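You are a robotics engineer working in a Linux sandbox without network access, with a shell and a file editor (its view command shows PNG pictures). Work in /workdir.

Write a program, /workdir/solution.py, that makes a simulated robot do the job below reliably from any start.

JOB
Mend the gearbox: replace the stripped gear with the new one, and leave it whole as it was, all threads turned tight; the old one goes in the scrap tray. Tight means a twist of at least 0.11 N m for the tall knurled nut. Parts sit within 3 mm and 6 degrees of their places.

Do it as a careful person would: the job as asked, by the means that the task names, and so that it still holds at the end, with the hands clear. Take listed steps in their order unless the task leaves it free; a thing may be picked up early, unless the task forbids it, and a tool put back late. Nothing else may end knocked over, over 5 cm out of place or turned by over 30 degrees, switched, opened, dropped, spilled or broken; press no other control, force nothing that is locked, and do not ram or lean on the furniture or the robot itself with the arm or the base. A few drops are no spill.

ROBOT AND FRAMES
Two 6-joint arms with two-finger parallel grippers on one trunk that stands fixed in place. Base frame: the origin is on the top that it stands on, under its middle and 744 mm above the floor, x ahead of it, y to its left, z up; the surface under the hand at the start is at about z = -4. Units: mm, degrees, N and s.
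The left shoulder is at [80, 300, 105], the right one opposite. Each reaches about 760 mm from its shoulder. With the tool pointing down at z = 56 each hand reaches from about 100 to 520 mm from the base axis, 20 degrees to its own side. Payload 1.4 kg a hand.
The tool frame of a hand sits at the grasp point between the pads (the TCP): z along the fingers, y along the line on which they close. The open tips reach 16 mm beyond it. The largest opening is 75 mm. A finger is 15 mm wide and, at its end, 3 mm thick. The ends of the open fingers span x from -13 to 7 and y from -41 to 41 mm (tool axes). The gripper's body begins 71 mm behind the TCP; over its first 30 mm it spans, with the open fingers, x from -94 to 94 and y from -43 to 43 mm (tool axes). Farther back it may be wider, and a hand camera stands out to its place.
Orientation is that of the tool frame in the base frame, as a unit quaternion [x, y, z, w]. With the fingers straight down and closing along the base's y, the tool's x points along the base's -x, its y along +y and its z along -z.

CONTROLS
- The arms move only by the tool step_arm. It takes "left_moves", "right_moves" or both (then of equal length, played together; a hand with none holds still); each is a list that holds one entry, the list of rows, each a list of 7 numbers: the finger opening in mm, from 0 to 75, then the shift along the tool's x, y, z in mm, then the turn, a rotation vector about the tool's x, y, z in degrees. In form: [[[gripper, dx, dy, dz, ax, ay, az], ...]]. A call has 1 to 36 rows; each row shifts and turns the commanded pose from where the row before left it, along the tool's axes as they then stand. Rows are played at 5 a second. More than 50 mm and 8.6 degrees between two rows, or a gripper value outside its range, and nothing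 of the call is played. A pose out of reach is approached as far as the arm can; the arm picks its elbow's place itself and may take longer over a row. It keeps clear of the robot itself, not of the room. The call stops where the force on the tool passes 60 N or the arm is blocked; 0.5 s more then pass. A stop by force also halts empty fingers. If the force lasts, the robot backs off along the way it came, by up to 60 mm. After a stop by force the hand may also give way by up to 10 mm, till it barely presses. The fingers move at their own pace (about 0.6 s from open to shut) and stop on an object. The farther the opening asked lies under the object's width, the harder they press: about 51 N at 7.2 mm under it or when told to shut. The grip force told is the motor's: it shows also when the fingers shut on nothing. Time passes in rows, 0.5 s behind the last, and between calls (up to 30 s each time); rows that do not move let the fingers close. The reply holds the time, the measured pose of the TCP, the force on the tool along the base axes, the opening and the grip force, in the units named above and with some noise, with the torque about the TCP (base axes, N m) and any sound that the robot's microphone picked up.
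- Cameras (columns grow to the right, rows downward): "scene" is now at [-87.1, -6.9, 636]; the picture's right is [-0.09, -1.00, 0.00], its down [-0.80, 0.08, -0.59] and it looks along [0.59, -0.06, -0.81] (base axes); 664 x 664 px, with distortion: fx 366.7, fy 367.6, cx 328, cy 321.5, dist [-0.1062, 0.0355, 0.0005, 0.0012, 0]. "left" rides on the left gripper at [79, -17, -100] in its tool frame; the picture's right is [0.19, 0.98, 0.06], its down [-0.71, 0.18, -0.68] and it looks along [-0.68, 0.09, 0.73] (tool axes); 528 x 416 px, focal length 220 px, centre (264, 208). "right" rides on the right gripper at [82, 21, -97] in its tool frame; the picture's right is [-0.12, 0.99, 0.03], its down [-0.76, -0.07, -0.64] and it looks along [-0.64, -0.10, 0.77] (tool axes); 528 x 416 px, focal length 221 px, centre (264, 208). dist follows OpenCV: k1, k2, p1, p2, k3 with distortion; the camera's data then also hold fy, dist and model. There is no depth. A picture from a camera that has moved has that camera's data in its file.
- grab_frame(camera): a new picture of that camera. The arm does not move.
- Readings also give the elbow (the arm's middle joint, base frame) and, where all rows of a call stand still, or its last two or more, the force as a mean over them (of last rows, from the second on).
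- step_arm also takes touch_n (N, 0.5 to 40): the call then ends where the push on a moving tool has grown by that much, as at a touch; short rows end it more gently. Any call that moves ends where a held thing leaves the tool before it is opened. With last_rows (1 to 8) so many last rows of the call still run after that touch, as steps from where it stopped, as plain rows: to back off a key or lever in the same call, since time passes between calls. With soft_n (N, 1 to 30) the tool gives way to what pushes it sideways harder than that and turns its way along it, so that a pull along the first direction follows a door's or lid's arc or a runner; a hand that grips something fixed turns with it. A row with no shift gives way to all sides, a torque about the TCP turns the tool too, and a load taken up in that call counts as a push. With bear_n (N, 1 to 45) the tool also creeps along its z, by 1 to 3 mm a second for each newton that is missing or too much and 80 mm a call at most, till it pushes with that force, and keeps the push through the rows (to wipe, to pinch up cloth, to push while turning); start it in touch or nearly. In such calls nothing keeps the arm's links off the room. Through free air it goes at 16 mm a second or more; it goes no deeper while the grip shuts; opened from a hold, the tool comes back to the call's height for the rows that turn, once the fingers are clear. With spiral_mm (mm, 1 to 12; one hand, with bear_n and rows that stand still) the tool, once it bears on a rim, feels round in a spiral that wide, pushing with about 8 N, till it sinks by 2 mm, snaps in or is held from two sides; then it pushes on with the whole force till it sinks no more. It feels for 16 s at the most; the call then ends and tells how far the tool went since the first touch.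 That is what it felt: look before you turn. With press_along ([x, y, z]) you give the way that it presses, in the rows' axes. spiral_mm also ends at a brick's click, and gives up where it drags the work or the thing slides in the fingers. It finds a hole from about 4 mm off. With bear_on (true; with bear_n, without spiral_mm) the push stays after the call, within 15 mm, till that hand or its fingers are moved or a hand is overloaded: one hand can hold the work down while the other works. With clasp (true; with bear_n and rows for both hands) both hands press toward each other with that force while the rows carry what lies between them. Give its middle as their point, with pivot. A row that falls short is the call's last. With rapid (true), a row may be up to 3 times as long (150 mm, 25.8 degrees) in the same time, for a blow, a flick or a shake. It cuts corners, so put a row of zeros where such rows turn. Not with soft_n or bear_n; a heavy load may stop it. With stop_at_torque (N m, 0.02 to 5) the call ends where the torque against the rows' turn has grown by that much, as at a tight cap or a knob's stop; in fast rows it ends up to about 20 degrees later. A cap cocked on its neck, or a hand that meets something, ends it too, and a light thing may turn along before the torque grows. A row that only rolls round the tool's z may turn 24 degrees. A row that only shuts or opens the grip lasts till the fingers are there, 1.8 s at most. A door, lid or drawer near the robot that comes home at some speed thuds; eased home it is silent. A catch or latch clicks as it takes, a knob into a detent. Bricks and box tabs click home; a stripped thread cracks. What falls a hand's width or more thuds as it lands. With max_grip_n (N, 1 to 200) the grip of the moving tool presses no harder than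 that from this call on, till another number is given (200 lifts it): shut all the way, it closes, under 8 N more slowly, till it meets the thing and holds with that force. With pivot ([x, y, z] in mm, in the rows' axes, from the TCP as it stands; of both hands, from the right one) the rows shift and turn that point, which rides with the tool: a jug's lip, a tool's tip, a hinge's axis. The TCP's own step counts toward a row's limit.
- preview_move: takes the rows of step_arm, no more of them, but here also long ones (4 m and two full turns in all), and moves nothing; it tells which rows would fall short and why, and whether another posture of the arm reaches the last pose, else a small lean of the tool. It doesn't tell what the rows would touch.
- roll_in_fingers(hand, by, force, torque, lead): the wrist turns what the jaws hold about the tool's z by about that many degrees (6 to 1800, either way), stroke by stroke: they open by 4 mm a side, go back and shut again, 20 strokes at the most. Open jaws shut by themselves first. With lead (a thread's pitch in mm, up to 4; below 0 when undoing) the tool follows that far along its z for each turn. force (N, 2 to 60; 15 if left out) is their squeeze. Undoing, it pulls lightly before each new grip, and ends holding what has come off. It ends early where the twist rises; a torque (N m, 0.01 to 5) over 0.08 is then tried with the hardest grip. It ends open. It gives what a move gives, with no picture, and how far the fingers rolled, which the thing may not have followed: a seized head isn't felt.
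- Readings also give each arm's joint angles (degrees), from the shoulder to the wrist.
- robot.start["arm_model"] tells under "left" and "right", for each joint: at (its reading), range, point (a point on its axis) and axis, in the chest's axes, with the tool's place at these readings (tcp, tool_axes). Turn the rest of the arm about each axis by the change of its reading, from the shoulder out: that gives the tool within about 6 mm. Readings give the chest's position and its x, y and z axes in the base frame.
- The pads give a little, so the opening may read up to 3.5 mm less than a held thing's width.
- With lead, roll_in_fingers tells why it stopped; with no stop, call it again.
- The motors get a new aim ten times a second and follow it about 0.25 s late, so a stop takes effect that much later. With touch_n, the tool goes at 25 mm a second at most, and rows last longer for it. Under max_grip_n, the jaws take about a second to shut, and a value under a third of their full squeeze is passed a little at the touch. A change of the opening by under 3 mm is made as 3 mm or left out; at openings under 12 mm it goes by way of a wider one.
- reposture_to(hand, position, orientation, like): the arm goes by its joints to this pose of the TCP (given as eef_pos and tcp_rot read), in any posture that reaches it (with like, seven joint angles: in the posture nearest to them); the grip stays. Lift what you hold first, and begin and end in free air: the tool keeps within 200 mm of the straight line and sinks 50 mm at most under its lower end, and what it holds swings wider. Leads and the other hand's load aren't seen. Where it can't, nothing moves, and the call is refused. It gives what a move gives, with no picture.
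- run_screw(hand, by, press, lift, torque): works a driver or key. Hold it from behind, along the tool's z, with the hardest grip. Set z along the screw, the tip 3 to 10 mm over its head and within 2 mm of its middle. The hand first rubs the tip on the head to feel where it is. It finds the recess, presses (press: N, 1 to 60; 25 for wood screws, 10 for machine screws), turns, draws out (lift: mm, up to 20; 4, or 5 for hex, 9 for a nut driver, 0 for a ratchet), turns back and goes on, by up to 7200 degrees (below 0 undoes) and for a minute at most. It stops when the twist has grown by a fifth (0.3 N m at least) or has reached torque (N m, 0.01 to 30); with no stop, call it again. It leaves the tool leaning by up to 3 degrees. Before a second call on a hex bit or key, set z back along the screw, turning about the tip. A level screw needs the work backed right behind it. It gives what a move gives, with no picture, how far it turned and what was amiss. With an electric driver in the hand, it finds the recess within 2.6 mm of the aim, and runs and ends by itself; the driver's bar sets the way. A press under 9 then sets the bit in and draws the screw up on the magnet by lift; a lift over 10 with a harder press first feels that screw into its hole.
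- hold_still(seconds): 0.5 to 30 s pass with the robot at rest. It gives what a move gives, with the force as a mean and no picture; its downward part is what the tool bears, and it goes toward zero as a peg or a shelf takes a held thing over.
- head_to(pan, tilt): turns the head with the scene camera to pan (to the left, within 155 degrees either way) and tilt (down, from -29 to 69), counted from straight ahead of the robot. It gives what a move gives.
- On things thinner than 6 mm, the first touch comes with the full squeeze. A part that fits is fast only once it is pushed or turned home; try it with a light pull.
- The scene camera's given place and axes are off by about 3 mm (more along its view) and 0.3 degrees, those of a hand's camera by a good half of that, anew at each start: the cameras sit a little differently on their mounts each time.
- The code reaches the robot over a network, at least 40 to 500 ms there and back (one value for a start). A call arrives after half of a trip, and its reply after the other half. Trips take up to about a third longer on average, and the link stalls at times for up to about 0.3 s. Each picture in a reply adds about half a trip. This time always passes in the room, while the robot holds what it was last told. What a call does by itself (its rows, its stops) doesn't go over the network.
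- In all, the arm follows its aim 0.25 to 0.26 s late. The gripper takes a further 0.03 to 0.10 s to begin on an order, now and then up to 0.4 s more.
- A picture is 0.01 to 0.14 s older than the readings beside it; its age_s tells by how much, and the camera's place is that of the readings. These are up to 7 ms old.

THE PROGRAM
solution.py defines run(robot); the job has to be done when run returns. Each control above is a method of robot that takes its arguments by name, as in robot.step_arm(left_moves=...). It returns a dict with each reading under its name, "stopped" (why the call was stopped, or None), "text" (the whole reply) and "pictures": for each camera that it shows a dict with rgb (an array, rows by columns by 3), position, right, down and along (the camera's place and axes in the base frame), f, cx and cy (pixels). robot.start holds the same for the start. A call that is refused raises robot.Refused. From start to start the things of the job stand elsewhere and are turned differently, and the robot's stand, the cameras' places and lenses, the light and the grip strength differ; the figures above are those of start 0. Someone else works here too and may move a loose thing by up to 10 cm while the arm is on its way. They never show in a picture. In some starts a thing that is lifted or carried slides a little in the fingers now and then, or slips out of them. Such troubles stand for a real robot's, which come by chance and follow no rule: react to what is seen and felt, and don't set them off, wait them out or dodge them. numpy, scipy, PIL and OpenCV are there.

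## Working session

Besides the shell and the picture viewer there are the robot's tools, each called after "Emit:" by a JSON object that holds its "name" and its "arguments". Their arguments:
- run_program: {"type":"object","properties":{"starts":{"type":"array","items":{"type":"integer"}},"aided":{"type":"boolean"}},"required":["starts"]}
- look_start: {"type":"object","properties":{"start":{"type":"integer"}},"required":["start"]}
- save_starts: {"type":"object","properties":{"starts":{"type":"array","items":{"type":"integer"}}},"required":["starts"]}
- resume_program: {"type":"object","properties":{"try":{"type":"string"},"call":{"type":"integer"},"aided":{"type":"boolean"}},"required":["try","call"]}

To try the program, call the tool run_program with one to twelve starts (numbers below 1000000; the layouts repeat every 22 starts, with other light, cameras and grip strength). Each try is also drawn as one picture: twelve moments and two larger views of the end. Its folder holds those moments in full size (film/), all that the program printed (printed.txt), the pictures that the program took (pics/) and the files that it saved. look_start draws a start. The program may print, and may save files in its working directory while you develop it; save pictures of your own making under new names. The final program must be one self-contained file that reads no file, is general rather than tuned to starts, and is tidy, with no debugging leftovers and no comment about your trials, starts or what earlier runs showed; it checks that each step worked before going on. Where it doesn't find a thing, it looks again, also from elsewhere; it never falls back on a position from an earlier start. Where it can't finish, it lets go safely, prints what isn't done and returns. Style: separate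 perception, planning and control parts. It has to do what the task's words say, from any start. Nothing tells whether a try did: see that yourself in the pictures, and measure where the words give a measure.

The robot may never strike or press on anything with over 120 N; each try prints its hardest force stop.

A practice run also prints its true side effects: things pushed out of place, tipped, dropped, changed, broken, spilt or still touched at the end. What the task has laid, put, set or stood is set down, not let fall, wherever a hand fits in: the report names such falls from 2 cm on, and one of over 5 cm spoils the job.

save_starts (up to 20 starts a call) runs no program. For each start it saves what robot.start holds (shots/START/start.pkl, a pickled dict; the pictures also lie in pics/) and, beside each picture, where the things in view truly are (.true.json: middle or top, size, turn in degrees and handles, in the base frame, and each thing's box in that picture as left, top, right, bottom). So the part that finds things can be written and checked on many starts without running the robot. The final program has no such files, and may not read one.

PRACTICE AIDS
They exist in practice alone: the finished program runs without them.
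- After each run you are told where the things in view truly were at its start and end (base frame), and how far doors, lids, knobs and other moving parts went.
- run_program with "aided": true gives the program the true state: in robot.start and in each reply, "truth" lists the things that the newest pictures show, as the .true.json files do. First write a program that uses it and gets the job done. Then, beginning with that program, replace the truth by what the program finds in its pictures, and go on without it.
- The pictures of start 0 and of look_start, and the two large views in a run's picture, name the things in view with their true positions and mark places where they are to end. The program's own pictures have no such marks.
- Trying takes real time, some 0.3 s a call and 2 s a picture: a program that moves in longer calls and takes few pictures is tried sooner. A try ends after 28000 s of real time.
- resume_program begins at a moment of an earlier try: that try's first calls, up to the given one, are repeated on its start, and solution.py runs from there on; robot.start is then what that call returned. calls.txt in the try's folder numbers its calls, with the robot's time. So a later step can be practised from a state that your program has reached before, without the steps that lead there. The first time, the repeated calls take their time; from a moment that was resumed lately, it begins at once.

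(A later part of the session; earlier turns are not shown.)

```bash
cd /workdir && cat src/60_planning.py
```

```text
# =====================================================================================
# Planning
# =====================================================================================
# A grip is the tool's pose in a part's frame. Its lean is about the line on which the
# fingers close, so the pads stay flat on the part. A roll counts from the way to the arm's base.

DOWN = np.diag([1.0, -1, -1])
WIDE_OPEN, SPARE_OPENING = 75, 13
ROLLS = range(-119, 120, 17)  # out of step with the knurls, over which the twist ripples
SQUARE = 25   # a grip that leans no more than this will do to fit a part
DETOUR = 20   # the cost of having to put a part down on its way
HOVER = 16    # a part that is to be put down is first brought this high over its spot
SIDEWAYS = 360  # the arms hide what lies beyond them, so the hands stay within this y


def grip_on(part, azimuth, lean):
    R = turn(Z * azimuth) @ DOWN @ turn(Y * lean)
    return Pose(R, part.handle(R @ Z)[0] * part.bench.scale - R @ Z * (TIP - PAD))


def lean_of(tool):
    return angle_between(tool.R @ Z, -Z)


def width_in(part, grip):
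    by_the_ends = abs(grip.R[2, 1]) > 0.7
    return (2 * part.middle if by_the_ends else part.handle(grip.R @ Z)[1]) * part.bench.scale


def opening_for(part, grip):
    return round(width_in(part, grip) + SPARE_OPENING)


def approach_to(grip):
    return grip @ Pose(p=-Z * (32 if lean_of(grip) > SQUARE else 22))


def roll_of(arm, tool):
    return wrap(heading(tool.R @ Y) + 90 - heading(arm.chain.base - tool.p))


def spins(part, pose):
    """All the ways of having a part at a pose that look alike."""
    return [pose @ upright((0, 0, 0), yaw) for yaw in (range(0, 360, 20) if part.round else [0])]


def penalty(value, least, ample):
    return np.inf if value < least else 2 * (max(ample - value, 0) / (ample - least)) ** 2


def stretch(arm, point):
    """The price of working far out, where an arm is less sure."""
    return np.clip((level_distance(point, arm.chain.base) - 440) / 20, 0, 5)


def staleness(part, arm, tool):
    """The price of trying again what has come to nothing."""
    return sum(2 + 8 * (np.linalg.norm(tool.change_to(earlier)) < 25)
               for tilt, other, earlier in part.tried
               if other is arm and abs(tilt - tilt_of(part.pose)) < 20)


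def cheapest(options, cost_of, allowed, patience=40):
    """Of (price, option) pairs, the allowed option whose price plus cost is lowest, or None."""
    least, best = np.inf, None
    for price, option in sorted(options, key=lambda entry: entry[0]):
        patience -= least < DETOUR
        if price + 0.1 > least or patience < 0:
            break
        total = price + cost_of(option)
        if total < least and allowed(option):
            least, best = total, option
    return best


def eased_joints(arm, tool, near=None):
    """Joint angles for a pose; where the wrist falls short of it, the fingers lean outward."""
    outward = np.cross(level(heading(tool.p - arm.chain.base)), Z)
    for _ in range(16):
        joints = arm.estimate.joints_for(tool, near)
        excess = 10 if joints is None else joints[3] - (arm.chain.high[3] - 2)
        if excess < 0.2:
            break
        tool = tool.nudged(np.r_[0, 0, 0, outward * excess * 0.6])
    return joints


class Planner:
    """Chooses hands, grips, places and ways that the arms reach and that keep clear of things."""

    def __init__(self, bench, arms):
        self.bench, self.arms = bench, arms

    def _clearances(self, arm, joints, opening, without):
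        """Gaps of the fingers and of the hand behind them, and the hand's gap to the robot."""
        bench, tool = self.bench, arm.estimate.true_tool(joints)
        tips, hand = Body(fingers(opening), tool), Body(PALM + CAMERA_AND_WRIST, tool)
        read, (_, shoulder, elbow, wrist, motor, _), _ = arm.chain.forward(joints)
        bulge = Body(WRIST_MOTOR, Pose(p=tool(read.inv(motor))))
        things = bench.things(without)
        tips_gap, *hand_gaps = (min(body.hull[:, 2].min() - bench.table + 3,
                                    *(body.gap_to(thing) for thing in things))
                                for body in (tips, hand, bulge))
        idle = next(Body(fingers(WIDE_OPEN) + hand.shapes, other.rest)
                    for other in self.arms if other is not arm)
        upper_arm, forearm = np.linspace(shoulder, elbow, 12), np.linspace(elbow, wrist, 12)
        own = min(np.linalg.norm(hand.hull - upper_arm[:, None], axis=2).min() - 40,
                  bench.stand.distance(forearm).min() - 40,
                  SIDEWAYS - abs(tool.p[1]),
                  tips.gap_to(bench.stand) + 15,
                  hand.gap_to(bench.stand),
                  hand.gap_to(idle, 70) - 22)
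        return tips_gap, min(hand_gaps), own

    def _from_strange(self, tool):
        """The hand's gap to things of unknown shape, which like the leaflet may lean back."""
        points = Body(PALM + CAMERA_AND_WRIST, tool).hull
        setback = 0.32 * (points[:, 2:] - self.bench.table) * unit(points * [1, 1, 0])
        return self.bench.floor_plan.from_strange(points - setback).min()

    def strain(self, arm, tool, opening, without=None, rise=0.0):
        """How awkward a pose and a straight rise from it are; infinite if impossible."""
        if not 120 < level_distance(tool.p, arm.chain.base) < 640:
            return np.inf
        joints = arm.estimate.joints_for(tool)
        room = arm.chain.room(joints)
        if rise and room > 0:
            raised = arm.estimate.joints_for(tool.shifted(Z * rise), joints)
            room = min(room, arm.chain.room(raised))
        if room < 2.5:
            return np.inf
        tips, hand, own = self._clearances(arm, joints, opening, without)
        return (penalty(room, 2.5, 10) + penalty(tips, 0.5, 3) + 2 * penalty(hand, 3, 18)
                + 2 * penalty(own, 3, 28) + 4 * penalty(self._from_strange(tool), -5, 25))

    def placing(self, arm, part, grip, target, rise=0.0):
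        """The best way for a part in this grip to be at a target, or None."""
        if lean_of(grip) > SQUARE + 8:
            return None
        options = [(abs(roll_of(arm, pose @ grip)) / 200, pose) for pose in spins(part, target)]
        return cheapest(
            [option for option in options if option[0] < 0.62],
            lambda pose: self.strain(arm, pose @ grip, opening_for(part, grip), part, rise),
            lambda pose: arm.admits(pose @ grip), patience=4)

    def _grips(self, part, pose, finely=False):
        """Grips on a part at this pose that come from above, with the fingers closing level."""
        down, grips = pose.R.T @ -Z, []
        stands = tilt_of(pose) < 12
        step, most = (6 if finely else 20, 39) if part.round else (180, 54)
        for spin in range(0, 360, step):
            azimuth = spin + (heading(down) if part.round else 0)
            ahead = grip_on(part, azimuth, 0).R.T @ down
            plumb = np.degrees(np.arctan2(ahead[0], ahead[2]))
            if abs(ahead[1]) < (0.25 if part.round else 0.65):
                leans = range(-40, 41, 8) if stands else plumb + np.arange(-most, most + 1, 3)
                grips += [grip_on(part, azimuth, lean) for lean in leans]
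        if isinstance(part, Nut) and abs(down[2]) < 0.3:
            if finely:
                grips += [grip.shifted(Z * shift) for grip in grips[::2] for shift in (-8, 7)]
            grips += [grip_on(part, heading(down) + slant, 90) @ upright((0, 0, 0), roll)
                      for slant in range(-30, 31, 10) for roll in (-90, 90)]
        return grips

    def _tilted(self, grip, tilt):
        """The attitude that tilts a part so far the way that makes the tool lean less."""
        return turn(unit(np.cross(grip.R @ Z, -Z)) * tilt)

    def _standing_tilt(self, part, grip):
        """The least tilt at which the part can be let go to stand upright, or None."""
        hand = Body(PALM + CAMERA_AND_WRIST, grip).hull
        for tilt in np.linspace(0, part.topples, 5):
            if part.resting(self._tilted(grip, tilt), np.zeros(3))(hand)[:, 2].min() > 2.5:
                return tilt
        return None

    def grasp(self, part, target, active, rise=0.0):
        """The arm and the grip that bring a part to a target, or else to the table on its way."""
        pose, detours = part.pose, {}

        def cost(option):
            arm, grip = option
            lift = part.pin + 4 if part.state == SEATED else 0
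            strain = self.strain(arm, pose @ grip, opening_for(part, grip), part, lift)
            if strain == np.inf or target is None or lean_of(grip) > SQUARE:
                return strain
            kind = arm.side, round(grip.R[2, 0], 2), part.round or grip.R[1, 1] > 0
            if kind not in detours:
                placed = self.placing(arm, part, grip, target, rise)
                detours[kind] = DETOUR if placed is None else self.strain(
                    arm, placed @ grip, opening_for(part, grip), part, rise)
            return strain + detours[kind]

        unfit = {arm: 2 * (arm is not active) + stretch(arm, pose.p)
                 + stretch(arm, (target or pose).p) for arm in self.arms}

        def options(finely):
            for grip in self._grips(part, pose, finely):
                price = lean_of(grip) / 10
                if lean_of(grip) > SQUARE:
                    price *= 1 if part.round else 4
                    price += DETOUR * (3 if self._standing_tilt(part, grip) is None else 1)
                for arm in self.arms:
                    roll, stale = abs(roll_of(arm, pose @ grip)), staleness(part, arm, pose @ grip)
                    if roll < 135:
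                        yield price + roll / 200 + unfit[arm] + stale, (arm, grip)

        def allowed(option):
            arm, grip = option
            return arm.admits(pose @ grip) and self.route(arm, pose @ approach_to(grip))

        return cheapest(options(False), cost, allowed) or cheapest(options(True), cost, allowed)

    def _free_spots(self, part, radius, arms, taken):
        """Spots on bare table that these arms reach, each with its price, the best first."""
        bench, plan = self.bench, self.bench.floor_plan
        spots = table_grid(15, bench.table, (60, WORK_X[1]), (-270, 271)).reshape(-1, 3)
        spots = spots[plan.bare_round(spots) > radius]
        room = plan.bare_round(spots)
        for body in bench.things(part)[1:] + taken:
            room = np.minimum(room, body.distance(spots + 2 * Z) - 15)
        price = (level_distance(spots, part.centre()) / 80 + np.maximum(radius + 25 - room, 0) / 20
                 + np.maximum(120 - plan.from_strange(spots), 0) / 40)
        usable = room > radius
        for arm in arms:
            reach = level_distance(spots, arm.chain.base)
            usable &= (reach > 195) & (reach < 440)
            price += (np.maximum(np.abs(reach - 310) - 70, 0) / 35) ** 2
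        order = np.flatnonzero(usable)[np.argsort(price[usable])]
        return list(zip(price[order], spots[order]))

    def parking(self, arm, part, grip, next_arm):
        """A pose at which to let go of a part on the table, for the next arm to take it from."""
        lid, taken, opening = self.bench.lid, [], opening_for(part, grip)
        if part is not lid and lid.state == self.bench.old_gear.state == SEATED:
            taken = [lid.body(lid.resting(lid.pose.R, spot))
                     for _, spot in self._free_spots(lid, lid.radius, [arm], [])[:1]]

        def options(tilt, radius):
            attitudes = [part.resting(turn(Z * yaw) @ self._tilted(grip, tilt), np.zeros(3))
                         for yaw in heading(part.pose.R @ X) + np.arange(0, 360, 30)]
            spots = self._free_spots(part, radius, [arm, next_arm], taken)
            for (price, spot), attitude in product(spots[:60] + spots[60::3], attitudes):
                roll = abs(roll_of(arm, attitude.shifted(spot) @ grip))
                if roll < 125 + tilt / 4:
                    yield price + roll / 150, attitude.shifted(spot)

        def cost(pose):
            tilt = tilt_of(pose)
            strain = self.strain(arm, pose @ grip, opening, part, HOVER if tilt > 1 else 0)
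            if abs(tilt - part.rests[1]) > 0.5 or strain == np.inf:
                return strain
            return strain + min([DETOUR] + [
                self.strain(next_arm, pose @ other, opening, part)
                for other in self._grips(part, pose)
                if lean_of(other) < tilt - 26 and self._standing_tilt(part, other) is not None])

        def allowed(pose):
            return arm.admits(pose @ grip) and self.route(arm, (pose @ grip).shifted(Z * HOVER))

        standing, lying = self._standing_tilt(part, grip), max(part.rests[1], lean_of(grip) - 32)
        spares = (15, 0) if part.round else (15, 0, -18)
        for tilt, spare in product([lying] if standing is None else [standing, lying], spares):
            radius = part.radius + spare * (part.round + bool(tilt))
            pose = cheapest(options(tilt, radius), cost, allowed)
            if pose is not None:
                break
        return pose

    def stance(self, nut, active):
        """The arm and a run of grips, turning anticlockwise, with which to turn a nut."""
        best = 60, None
        for arm in sorted(self.arms, key=lambda arm: arm is not active):
            home = heading(nut.seat.inv(arm.chain.base))
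            for lean in (0, -6, -12, -18):
                price, run = 5 * abs(lean) + 80 * (arm is not active), []
                if ROLLS[-1] - ROLLS[0] + 120 - price <= best[0]:
                    break
                for roll in ROLLS:
                    grip = grip_on(nut, home + roll, lean)
                    strain = self.strain(arm, nut.seat @ grip, opening_for(nut, grip), nut, nut.pin)
                    run = run + [grip] if strain < 6 else []
                    merit = (len(run) - 1) * ROLLS.step + 120 - price
                    if len(run) > 4 and merit > best[0]:
                        best = merit, (arm, run)
        return best[1]

    def nearer_arm(self, point, active):
        """The arm to work at a point: the active one, unless the other is much better placed."""
        def awkwardness(arm):
            reach = level_distance(point, arm.chain.base)
            return max(reach - 430, 160 - reach, 0) + 15 * (arm is not active)
        return min(self.arms, key=awkwardness)

    def lookouts(self, arm, point, height, count):
        """Poses of the open hand that look at a point from different sides, in a handy order."""
        def cost(pose):
            joints = eased_joints(arm, pose)
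            if arm.chain.room(joints) < 1:
                return np.inf
            tool = arm.estimate.true_tool(joints)
            camera = tool @ arm.estimate.mount()
            screens = self.bench.frame, Body(fingers(WIDE_OPEN) + PALM, tool)
            sees = angle_between(camera.R @ Z, point - camera.p) < 36 and not any(
                body.hides(camera.p, point[None], 3)[0] for body in screens)
            clear = sees and min(self._clearances(arm, joints, WIDE_OPEN, None)) > arm.margin
            return 0 if clear and self._from_strange(tool) > 12 else np.inf

        home, found = heading(arm.chain.base - point), {}
        above = point + level(home) * max(level_distance(point, arm.chain.base) - 430, 0)
        shifts = [np.zeros(3)] + [level(way) * far for far in (35, 70) for way in range(0, 360, 60)]
        for roll in (60, -60, 0, 100, -100, 30, -30):
            R = turn(Z * (home + roll)) @ DOWN
            pose = cheapest([(rise + np.linalg.norm(shift),
                              Pose(R, above + shift + Z * (height + rise) - 10 * R @ X))
                             for rise in (0, 25, 55, 95) for shift in shifts], cost, arm.admits)
            if pose is not None:
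                found[roll] = arm.estimate.true_tool(eased_joints(arm, pose))
            if len(found) == count:
                break
        return [found[roll] for roll in sorted(found, reverse=bool(roll_of(arm, arm.aim) > 0))]

    def route(self, arm, goal):
        """Joint angles that lead to a pose: up, across as low as is safe, and down.

        Where no straight way across is clear, the arm draws in to swing round."""
        bench, load, start = self.bench, self.bench.load_of(arm), arm.aim

        def lowest(tool):
            bodies = [Body(fingers(arm.opening) + PALM + CAMERA_AND_WRIST, tool)]
            bodies += [load.body(tool @ load.place)] if load else []
            return min(body.hull[:, 2].min() for body in bodies) - bench.table

        def ascent(tool, height):
            rise = max(height - lowest(tool), 0)
            path = (eased_joints(arm, tool.shifted(Z * z))
                    for z in np.linspace(0, rise, int(np.ceil(rise / 16)) + 1))
            return list(takewhile(lambda joints: arm.chain.room(joints) > -3, path))

        def clearance(joints):
            gaps = list(self._clearances(arm, joints, arm.opening, None))
            tool = arm.estimate.true_tool(joints)
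            if load:
                body = load.body(tool @ load.place)
                gaps += [body.gap_to(thing) for thing in bench.things() + [bench.stand]]
            return min(*gaps, max(self._from_strange(tool), 1))

        def crossing(first, last, retreat):
            share = np.array([0, 1, 1, 1, 1, 0]) * retreat
            drawn = [end + (arm.tucked - end) * share for end in (first, last)]
            path = [first]
            for corner in (*drawn, last):
                count = np.ceil(np.abs((corner - path[-1]) / [4, 4, 4, 6, 6, 14]).max())
                path += list(np.linspace(path[-1], corner, int(count) + 1)[1:])
            return path

        best = 0, None
        near = level_distance(start.p, goal.p) < 30
        for retreat, height in product((0, 0.4, 1), (0 if near else 42, 75, 105, 120, 140, 170)):
            if best[0] > (min(arm.margin, 5) if retreat else arm.margin):
                break
            up, down = ascent(start, height), ascent(goal, height)[::-1]
            if not (up and down):
                break
            across = crossing(up[-1], down[0], retreat)
            gaps = [clearance(joints) for joints in across]
            gap = min(gaps) if np.argmin(gaps) else max(gaps[0], 1)
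            if gap > best[0] + (best[1] is not None):
                best = gap, up[1:] + across[1:] + down[1:] + down[-1:]
        return best[1]
```

```bash
cd /workdir && cat src/80_skills.py src/90_job.py; cat dev/t5.py; cat dev/lib.py
```

```text
# =====================================================================================
# Control: handling the parts
# =====================================================================================

# Where to try a part that doesn't go on its pin, along the tool's x and y.
PECKS = [(0, 0), (0, 0), (2, 0), (-2, 0), (0, 2), (0, -2), (3.8, 0), (0, 0), (-3.8, 0),
         (2.4, 2), (-2.4, 2), (2.4, -2), (-2.4, -2)]


class TwistGauge:
    """Tells a nut's twist from the wrist's own drag and from the noise of the readings."""

    TIGHT, NOISE = 0.11, 0.06  # N m

    def __init__(self):
        self.readings, self.firm = [0.05], []

    def note(self, torque):
        twist = torque - min(np.median(self.readings), 0.08)
        self.readings.append(torque)
        if twist > self.TIGHT + self.NOISE:
            self.firm.append(twist)

    @property
    def tight(self):
        return len(self.firm) >= 3 or max(self.firm, default=0) > 3 * self.TIGHT


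class Mechanic:
    """Takes, puts, fits and turns the parts, and checks each time that it worked."""

    def __init__(self, link, bench):
        self.bench = bench
        self.planner = Planner(bench, link.arms)
        self.scout = Scout(link, bench, self.planner)

    @property
    def arm(self):
        return self.scout.arm

    def _close_on(self, part, grip):
        self.arm.grip(0)
        if not -4.5 < self.arm.width - width_in(part, grip) < 3:
            self.arm.grip(opening_for(part, grip))
            part.lose()
            raise Trouble(f"the fingers didn't close on the {part.name}")

    def _choose_hand(self, part, target, rise):
        """Put the best arm to work. A plan made before its hand was calibrated is made anew."""
        plan = self.planner.grasp(part, target, self.arm, rise)
        if plan is None:
            part.lose()
            raise Trouble(f"no hand gets at the {part.name}")
        sure = plan[0].calibrated
        self.scout.use(plan[0])
        return plan if sure else self._choose_hand(part, target, rise)

    def take(self, part, target=None, rise=0.0):
        """Pick a part up, if possible with a grip that can bring it to the target."""
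        self.scout.find(part)
        arm, grip = self._choose_hand(part, target, rise)
        fallen, approach = lean_of(grip) > SQUARE, approach_to(grip)
        part.tried.append((tilt_of(part.pose), arm, part.pose @ grip))
        self.scout.travel(part.pose @ approach)
        if part.state == SEATED:
            self.scout.look()
        else:
            part.put(LOOSE, self.scout.confirm(part, doubt_of(3, 0.4, 0.2, 3)))
            if np.linalg.norm(arm.aim.change_to(part.pose @ approach)) > 5:
                self.scout.use(arm)
                self.scout.travel(part.pose @ approach)
        arm.grip(opening_for(part, grip))
        arm.settle(part.pose @ grip @ Pose(p=-13 * Z), within=1)
        arm.move(part.pose @ grip, step=3, free=False)
        short = arm.tool.p - arm.aim.p  # beside a fallen part, the fingertips may touch the table
        if np.linalg.norm(short) > (6.5 if fallen else 4):
            part.lose()
            raise Trouble(f"the fingers met something on their way to the {part.name}")
        arm.settle((part.pose @ grip).shifted(Z * max(short[2] - 2, 0)), within=0.5, tries=4)
        self._close_on(part, grip)
        lift = part.pin + 12 if part.state == SEATED else 14
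        along_pads = (arm.tool.inv(part.pose(grip.p))) * [1, 0, 1]
        part.put(HELD, arm.tool @ grip.inv.shifted(along_pads), arm)
        arm.move(arm.aim.shifted(Z * lift), step=3, free=False)
        if not fallen:
            part.tried.clear()

    def _let_go(self, part, state):
        arm = self.arm
        arm.relax()
        opening = opening_for(part, part.place.inv)
        part.put(state, part.pose)
        arm.grip(opening)
        arm.move((arm.aim @ Pose(p=-16 * Z)).shifted(8 * Z), step=4)

    def _stand(self, part, pose):
        """Lower a held part till the ground under this pose bears it, and let go."""
        tool = pose @ part.place.inv
        self.arm.move(tool.shifted(Z * 12))
        self.arm.settle(tool.shifted(Z * 12), within=1, tries=3)
        if not -12 < self.arm.lower(tool) < 11:
            self.bench.floor_plan.shun(pose.p)
            raise Trouble(f"the {part.name} didn't meet the ground where it should")
        stands = tilt_of(pose) < 1
        self._let_go(part, LOOSE if stands else LOST)
        if stands:
            part.put(LOOSE, upright(part.pose.p, heading(part.pose.R @ X)))
            part.put(LOOSE, self.scout.confirm(part, doubt_of(2, 0.4, 0.2, 2)))

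    def park(self, part, next_arm=None):
        """Stand a part on the table, as near upright as the grip allows."""
        if part.state != HELD:
            self.take(part)
        pose = self.planner.parking(self.arm, part, part.place.inv, next_arm or self.arm)
        if pose is None:
            raise Trouble(f"there is no room on the table for the {part.name}")
        self.scout.travel((pose @ part.place.inv).shifted(Z * HOVER))
        self.scout.check_hold(part)
        self._stand(part, pose)

    def _fetch(self, part, target, rise):
        """Get a part into a hand that can have it at the target; returns the pose for it there."""
        for _ in range(6):
            if part.state != HELD:
                self.take(part, target(), rise)
            pose = self.planner.placing(self.arm, part, part.place.inv, target(), rise)
            if pose is not None:
                return pose
            self.park(part, min(self.planner.arms,
                                key=lambda arm: level_distance(arm.chain.base, target().p)))
        raise Trouble(f"no grip on the {part.name} brings it to its place")

    def scrap(self, part):
        """Lay a part in the middle of the tray."""
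        bench = self.bench
        pose = self._fetch(part, lambda: bench.tray.pose.shifted(Z * TRAY_FLOOR), 0)
        self.scout.travel((pose @ part.place.inv).shifted(Z * (TRAY_RIM + 15)))
        if not shows_tray(self.scout.check_hold(part), bench, [part.body(), bench.frame]):
            before = bench.tray.pose.p
            self.scout.find_tray()
            if level_distance(before, bench.tray.pose.p) > 6:
                raise Trouble("the scrap tray has been moved")
            self.scout.travel((pose @ part.place.inv).shifted(Z * (TRAY_RIM + 15)))
        self._stand(part, pose)
        if not bench.in_tray(part):
            raise Trouble(f"the {part.name} isn't in the tray")

    def fit(self, part):
        """Slip a part over its studs or its shaft."""
        self.scout.find(part)
        if part.state == SEATED:
            return
        spin = part.seat.inv @ self._fetch(part, lambda: part.seat, part.pin + 4)
        spin, arm = Pose(spin.R), self.arm
        clear, slide = part.pin + 4, 3.0
        self.scout.travel((part.seat @ spin @ part.place.inv).shifted(Z * (clear + 9)))
        for peck in PECKS:
            self.scout.check_hold(part, slide)
            tool = part.seat @ spin @ part.place.inv
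            tool = tool.shifted(tool.R[:, :2] @ peck * [1, 1, 0])
            arm.settle(tool.shifted(Z * clear))
            height = arm.lower(tool)
            if height < part.proud + 2.5:
                break
            arm.relax()
            arm.move(tool.shifted(Z * (height + part.pin - part.proud)), step=3, free=False)
            part.put(HELD, part.pose.shifted(Z * np.clip(part.pin - height, -8, 0)), arm)
            slide = 0.7 if height > part.pin - 2 else 4.0
        else:
            self.park(part)
            raise Trouble(f"the {part.name} doesn't go on")
        self._let_go(part, LOOSE)
        part.put(LOOSE, part.seat.shifted(Z * part.proud))
        pose = self.scout.confirm(part, doubt_of(0.7, 3, 1, 0.7))
        part.put(SEATED if part.is_on_its_pin(pose) else LOST, pose)
        if part.state != SEATED:
            raise Trouble(f"the {part.name} isn't down in its seat")

    def _stand_over(self, nut, way):
        """Bring the open fingers over a nut; returns the grips of a stroke in that way."""
        self.scout.use(self.arm)
        stance = self.planner.stance(nut, self.arm)
        if stance is None:
            raise Trouble(f"no hand can turn the {nut.name}")
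        self.scout.use(stance[0])
        stroke = stance[1][::way]
        nut.place = Pose(p=Z * np.clip(nut.place.p[2], 0, THREAD_LENGTH))
        self.scout.travel((nut.pose @ stroke[0]).shifted(Z * 22))
        self.scout.look()
        self.arm.grip(opening_for(nut, stroke[0]))
        self.arm.settle((nut.pose @ stroke[0]).shifted(Z * 13), within=1)
        return stroke

    def _take_hold(self, nut, stroke):
        self.arm.settle(nut.pose @ stroke[0], within=0.6, tries=5)
        self._close_on(nut, stroke[0])

    def _turn(self, nut, grips, way, push):
        """Turn a nut through these grips, following its thread."""
        poses = []
        for grip in grips:
            height = nut.place.p[2] + way * PITCH * ROLLS.step / 360
            nut.place = Pose(p=Z * np.clip(height, 0, THREAD_LENGTH))
            poses.append(nut.pose @ grip)
        self.arm.go_through(poses, push=push, free=False)

    def _release(self, nut, stroke):
        self.arm.follow([self.arm.target], free=False)
        self.arm.grip(opening_for(nut, stroke[0]))

    def _go_back(self, nut, stroke):
        self._release(nut, stroke)
        self.arm.go_through([nut.pose @ grip for grip in stroke[-2::-1]])

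    def unscrew(self, nut):
        """Turn a nut, pulling lightly, till it comes off its stud."""
        stroke = self._stand_over(nut, 1)
        arm = self.arm
        for _ in range(0, 12 * 360, (len(stroke) - 1) * ROLLS.step):
            self._take_hold(nut, stroke)
            self._turn(nut, stroke + stroke[-1:], 1, push=-7)
            if (arm.tool.p - arm.aim.p)[2] > 5:
                nut.put(HELD, arm.tool @ stroke[-1].inv, arm)
                arm.target = arm.joints
                arm.move((nut.seat @ stroke[-1]).shifted(Z * (nut.pin + 16)), step=4)
                return
            self._go_back(nut, stroke)
        raise Trouble(f"the {nut.name} doesn't come off")

    def tighten(self, nut):
        """Turn a nut down till it has clearly taken more twist than is asked."""
        stroke = self._stand_over(nut, -1)
        arm, gauge = self.arm, TwistGauge()
        for _ in range(0, 12 * 360, (len(stroke) - 1) * ROLLS.step):
            self._take_hold(nut, stroke)
            ahead = stroke[1:]
            while ahead and not gauge.tight:
                self._turn(nut, ahead[:2], -1, push=4)
                gauge.note(arm.torque[2])
                ahead = ahead[2:]
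            if gauge.tight:
                break
            self._go_back(nut, stroke)
        self._release(nut, stroke)
        arm.move(arm.aim.shifted(Z * 24), step=4)
        height = nut.seat.inv(self.scout.confirm(nut, doubt_of(0.5, 3, 0.5, 0.5)).p)[2]
        if not gauge.tight or height > THREAD_LENGTH - 1:
            raise Trouble(f"the {nut.name} isn't tight on the lid")
        print(f"The {nut.name} is tight, at {np.median(gauge.firm):.2f} N m.")

    def take_off(self, part):
        """Take a part off the gearbox, and stand it on the table."""
        self.scout.find(part)
        if part.state == SEATED and isinstance(part, Nut):
            self.unscrew(part)
        for _ in range(6):
            self.scout.find(part)
            if (part.state == LOOSE and tilt_of(part.pose) < 6
                    and self.bench.frame.gap_to(part.body()) > 8):
                return
            self.park(part)
        raise Trouble(f"the {part.name} doesn't stay upright")

    def screw_on(self, nut):
        self.fit(nut)
        self.tighten(nut)

    def recover(self):
        """After trouble: see whether the load is still there, and back away from the work."""
        arm, load = self.arm, self.bench.load_of(self.arm)
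        arm.relax()
        if load and arm.width < width_in(load, load.place.inv) - 6:
            load.lose()
        elif not load and arm.opening == 0:
            arm.grip(round(arm.width) + SPARE_OPENING)
        try:
            rise = np.clip(self.bench.table + 150 - arm.aim.p[2], 0, 25)
            arm.move(arm.aim.shifted(Z * rise), free=False)
        except OutOfReach:
            arm.move(arm.aim.shifted(30 * unit(arm.rest.p - arm.aim.p)), free=False)
        if not self.bench.load_of(arm):
            arm.grip(max(arm.opening, 30))

    def leave(self):
        """Put down what is held, if need be on whatever lies below, and take the hands clear."""
        arm, load = self.arm, self.bench.load_of(self.arm)
        if load:
            with suppress(Trouble):
                self.park(load)
        if self.bench.load_of(arm):
            arm.lower(arm.aim.shifted(Z * (self.bench.table - load.body().hull[:, 2].min())))
            self._let_go(load, LOST)
        self.scout.withdraw()
# =====================================================================================
# The job
# =====================================================================================


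def attempt(mechanic, action, *arguments, tries=8):
    """Carry out a step, starting it anew after trouble; tells whether it worked."""
    for index in range(tries):
        try:
            if index:
                mechanic.recover()
            action(*arguments)
            return True
        except Trouble as trouble:
            print(f"Trouble: {trouble}.")
    return False


def run(robot):
    try:
        link = Link(robot)
        bench = survey(link)
    except Trouble as trouble:
        print(f"Nothing is done: {trouble}.")
        return
    mechanic = Mechanic(link, bench)
    steps = [("find", mechanic.scout.find, bench.new_gear),
             *(("take off", mechanic.take_off, part) for part in (*bench.nuts, bench.lid)),
             ("scrap", mechanic.scrap, bench.old_gear),
             ("fit", mechanic.fit, bench.new_gear),
             ("fit", mechanic.fit, bench.lid),
             *(("screw on", mechanic.screw_on, nut) for nut in bench.nuts[::-1])]
    while steps and attempt(mechanic, *steps[0][1:]):
        steps.pop(0)
    undone = [f"{verb} the {part.name}" for verb, _, part in steps]
    if not attempt(mechanic, mechanic.leave):
        undone.append("take the hands clear")
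    print(f"Not done: {', '.join(undone)}." if undone else "The gearbox is mended.")
from lib import *
import re
ims=[]
for arg in sys.argv[1:]:
    run,name=arg.split(':')
    n=int([l for l in open(f'/workdir/runs/{run}/log.txt') if 'no hand' in l][0].split()[0])
    V=views(run);i=min(k for k,v in enumerate(V) if v['n']>n);j=max(k for k,v in enumerate(V) if v['n']<=n)
    arms=arms_for(run,j);pic,B=scene(V[i],run);P=part_of(B,name);P.put(LOOSE,P.pose);pl=Planner(B,arms)
    ims.append(scene(V[j])[0].rgb[...,::-1])
    R=[]
    for g in pl._grips(P,P.pose):
        for a in arms:
            T=P.pose@g;q=a.estimate.joints_for(T)
            if a.chain.room(q)>2.5 and abs(roll_of(a,T))<135:
                c=np.array([*pl._clearances(a,q,opening_for(P,g),P),pl._from_strange(T)])
                R.append(((c-[.5,5,8,-25]).min(),a.side,round(lean_of(g)),round(lean_of(T)),round(roll_of(a,T)),c))
    R.sort(key=lambda r:-r[0]);print(run,P.pose.p,tilt_of(P.pose),len(R))
    for r in R[:3]:print('   ',*r[1:])
grid(ims,len(ims),'a.png')
import glob,pickle,sys,json,os
for f in sorted(glob.glob('/workdir/src/[0-8]*.py')): exec(compile(open(f).read(),f,'exec'))
sys.path.insert(0,'/workdir/dev')
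from grid import grid
np.set_printoptions(precision=2,suppress=True,linewidth=200)
def draw(pic,outs,sc=2,box=None,gamma=.8,txt=None):
    x0,y0,x1,y1=box or (0,0,*pic.size)
    x0=max(0,int(x0));y0=max(0,int(y0));x1=int(x1);y1=int(y1)
    im=cv2.resize(pic.rgb[y0:y1,x0:x1,::-1],None,fx=sc,fy=sc,interpolation=cv2.INTER_CUBIC)
    im=(255*(im/255.)**gamma).astype(np.uint8)
    for o in outs:
        m=np.abs(o.misfit(o.pixels))
        for p,w,e in zip(o.pixels,o.weight,m):
            c=(0,255,0) if w>0 and e<.8 else (0,0,255)
            q=((p-[x0,y0]+.5)*sc-.5)
            cv2.circle(im,(int(q[0]*16),int(q[1]*16)),12 if sc>1 else 4,c,-1,cv2.LINE_AA,4)
    if txt: cv2.putText(im,txt,(3,14),0,.45,(0,255,255),1)
    return im
def mkpic(rgb,f,R,p):
    return Picture(dict(rgb=rgb,f=f,cx=264,cy=208,right=R[:,0],down=R[:,1],along=R[:,2],position=p))
def views(run):
    return pickle.load(open(glob.glob(f'/workdir/runs/{run}/views.pkl')[0],'rb'))
_fp={}
def scene(v,run=None):
    pic=mkpic(cv2.imdecode(v['rgb'],1),v['f'],*v['cam'])
    pic.hands=[Body(fingers(w)+PALM,Pose(*p)) for p,w in v['hands']]
    b=Bench(Pose(*v['G']),v['s']);b.tray=Body(tray_shapes(*v['tray'][1]),Pose(*v['tray'][0]))
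    class A: tool=Pose(*v['hands'][v['side']=='right'][0])
    for p,(st,po) in zip(b.parts,v['parts']): p.put(st,Pose(*po),A if st==HELD else None)
    if run:
        if run not in _fp:
            j=json.load(open(f'/workdir/runs/{run}/pics/000_scene.json'));j['rgb']=cv2.imread(f'/workdir/runs/{run}/pics/000_scene.png')[...,::-1]
            b0=Bench(b.gearbox,b.scale);b0.tray=b.tray
            _fp[run]=FloorPlan(Picture(j),b.table,b0.things()+[b.stand])
        b.floor_plan=_fp[run]
    return pic,b
def part_of(b,name): return [p for p in b.parts if p.name==name][0]
def arms_for(run,i):
    V=views(run);st=int(run.split('start')[1]);s=pickle.load(open(f'/workdir/shots/{st if st<40 else st%22}/start.pkl','rb'))
    arms=[Arm(None,side,s) for side in('left','right')]
    for a in arms:
        for v in V[:i+1]:
            if v['side']==a.side: a.estimate.state=v['state'].copy();a.estimate.given_mount=Pose(*v['mount']);a.joints=a.target=v['q'];a.calibrated=True
        if V[i]['side']!=a.side: a.joints=a.target=a._rest
    return arms
Arm.admits=lambda s,t:True
```

```bash
cd /workdir/dev && grep -n -v "look " ../runs/032_start117/log.txt | sed -n 1,70p | cut -c1-200; python t5.py "032_start117:inner nut"; ls ../runs/032_start117/ ../runs/032_start117/film
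```

```text
1:   0    0s  true scale 0.9915254237288136
8:  23   34s   look_round [372.2  89.6   5. ] 3 cpu 1.7
12:  32   46s    look_round [363.2  91.2  19.4] 3 
13:  32   46s   _measure new gear loose [25.6 98.2 12.2] tilt 0 | true-est [ 0.4  0.6 -0.2] tilt 0 cpu 1.0
14:  32   46s  find new gear loose [25.6 98.2 12.2] tilt 0 | true-est [ 0.4  0.6 -0.2] tilt 0 cpu 5.5
15:  32   46s  take_off outer nut
16:  32   46s   find outer nut seated [47.3  0.  84.6] tilt 0 | true-est [ 0.4 -0.8  1.4] tilt 0 
17:  32   46s    stance left 15 lean 0 
19: 109  198s   unscrew outer nut held [ 46.6  -0.1 110.7] tilt 0 | true-est [1.1 0.3 2.3] tilt 0 w 14.0 
20: 109  198s   find outer nut held [ 46.6  -0.1 110.7] tilt 0 | true-est [1.1 0.3 2.3] tilt 0 place [ 0.  -0.  33.9] 
21: 109  198s   park outer nut
22: 110  198s    parking [255.   0.  -5.] tilt 0 roll 8 
24: 112  201s       sight outer nut 65 0.82 True [ 0.1 -0.   0.   0.  -0.  -0. ]
25: 112  201s       sight outer nut 63 0.84 True [-0.1  0.1  1.2 -0.7 -0.7 -0. ]
26: 112  201s    check_hold outer nut held [115.3  -7.7  28.5] tilt 0 | true-est [ 0.5 -1.   1.5] tilt 1 place [ 0.  -0.  33.9] 
27: 120  212s     lower -1.6 
28: 123  216s     _let_go outer nut loose [118.4  -7.2  12. ] tilt 0 | true-est [ 0.5 -0.4  2. ] tilt 0 w 29.0 
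30: 124  216s        sight outer nut 107 0.95 True [ 0.6  0.2  0.1 -0.   0.  -0. ]
31: 124  216s     confirm outer nut moved [ 0.6  0.2  0.1 -0.   0.  -0. ] 
32: 124  216s    _stand outer nut loose [118.2  -6.6  12.2] tilt 0 | true-est [ 0.6 -1.   1.8] tilt 0 w 29.0 
33: 124  216s   find outer nut loose [118.2  -6.6  12.2] tilt 0 | true-est [ 0.6 -1.   1.8] tilt 0 
34: 124  216s  take_off inner nut
35: 124  216s   find inner nut seated [-47.4   0.   84.7] tilt 0 | true-est [0.  0.5 1.3] tilt 0 
36: 124  216s    stance left 15 lean 0 
38: 203  370s      > stopped in row 2 (left hand): the held thing left the tool; the commanded pose is now the measured one
39: 203  370s  !! Trouble: the left hand stopped: stopped in row 2 (left hand): the held thing left the tool; the commanded pose is now the measured one.
40: 203  370s  recover
41: 207  376s  take_off inner nut
42: 207  376s   find inner nut seated [-47.5   0.   89.6] tilt 0 | true-est [166.3  -7.6 -75.6] tilt 0 
43: 207  376s    stance left 15 lean 0 
45: 216  388s  !! Trouble: the fingers didn't close on the inner nut.
46: 216  388s  recover
47: 219  392s  take_off inner nut
48: 222  396s    look_round [265.8 165.3  20. ] 0 
52: 232  410s    look_round [264.8 117.8  91.7] 3 
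56: 241  423s    look_round [191.1 179.4  20. ] 3 
62: 256  442s     look_round [259.4 177.5  86. ] 5 cpu 1.4
63: 256  442s    _measure inner nut lost [-47.5   0.   89.6] tilt 0 | true-est [166.3  -7.6 -75.6] tilt 0 cpu 1.5
67: 265  452s    look_round [262.7  17.8  20. ] 3 
71: 274  464s    look_round [369.8 115.5  20. ] 3 
77: 289  486s     look_round [444.3 184.   10.6] 5 cpu 2.0
78: 289  486s    _measure inner nut loose [-71.  178.4   7.8] tilt 89 | true-est [2.5 1.7 0.2] tilt 90 cpu 2.4
79: 289  486s   find inner nut loose [-71.  178.4   7.8] tilt 89 | true-est [2.5 1.7 0.2] tilt 90 cpu 21.1
80: 289  486s   find inner nut loose [-71.  178.4   7.8] tilt 89 | true-est [2.5 1.7 0.2] tilt 90 
81: 289  486s   park inner nut
82: 289  486s     find inner nut loose [-71.  178.4   7.8] tilt 89 | true-est [2.5 1.7 0.2] tilt 90 
83: 289  486s     grasp None cpu 3.2
84: 289  486s  !! Trouble: no hand gets at the inner nut.
85: 289  486s  recover
86: 291  494s  take_off inner nut
90: 303  509s    look_round [444.7 184.9  20. ] 3 cpu 1.2
96: 318  530s     look_round [445.6 183.2   9.5] 5 cpu 2.1
97: 318  530s    _measure inner nut loose [-70.6 178.5   7.2] tilt 89 | true-est [2.1 1.7 0.8] tilt 90 cpu 2.5
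98: 318  530s   find inner nut loose [-70.6 178.5   7.2] tilt 89 | true-est [2.1 1.7 0.8] tilt 90 cpu 6.6
99: 318  530s   find inner nut loose [-70.6 178.5   7.2] tilt 89 | true-est [2.1 1.7 0.8] tilt 90 
100: 318  530s   park inner nut
101: 318  530s     find inner nut loose [-70.6 178.5   7.2] tilt 89 | true-est [2.1 1.7 0.8] tilt 90 
102: 318  530s     grasp None cpu 3.2
103: 318  530s  !! Trouble: no hand gets at the inner nut.
104: 318  530s  recover
105: 320  537s  take_off inner nut
109: 332  552s    look_round [444.8 184.5  20. ] 3 cpu 1.2
115: 347  572s     look_round [444.6 184.2  11.1] 5 cpu 2.1
116: 347  572s    _measure inner nut loose [-71.  178.3   7.6] tilt 89 | true-est [2.6 1.9 0.4] tilt 90 cpu 2.5
117: 347  572s   find inner nut loose [-71.  178.3   7.6] tilt 89 | true-est [2.6 1.9 0.4] tilt 90 cpu 6.3
118: 347  572s   find inner nut loose [-71.  178.3   7.6] tilt 89 | true-est [2.6 1.9 0.4] tilt 90 
119: 347  572s   park inner nut
120: 347  572s     find inner nut loose [-71.  178.3   7.6] tilt 89 | true-est [2.6 1.9 0.4] tilt 90 
121: 347  572s     grasp None cpu 3.4
122: 347  572s  !! Trouble: no hand gets at the inner nut.
032_start117 [434.23 176.46   2.53] 89.04883367182575 35
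    left 107 18 -124 [  5.93   4.08  40.   -25.63]
    left 110 21 -124 [  5.67   1.41  40.   -21.  ]
    left 116 27 -123 [ 5.19 -2.94 40.   -6.71]
../runs/032_start117/:
calls.txt
film
film.png
hist.pkl
log.txt
pics
printed.txt
solution.py
views.pkl

../runs/032_start117/film:
00_0s.png
01_30s.png
02_83s.png
03_125s.png
04_201s.png
05_280s.png
06_397s.png
07_498s.png
08_570s.png
09_615s.png
10_669s.png
11_709s.png
```

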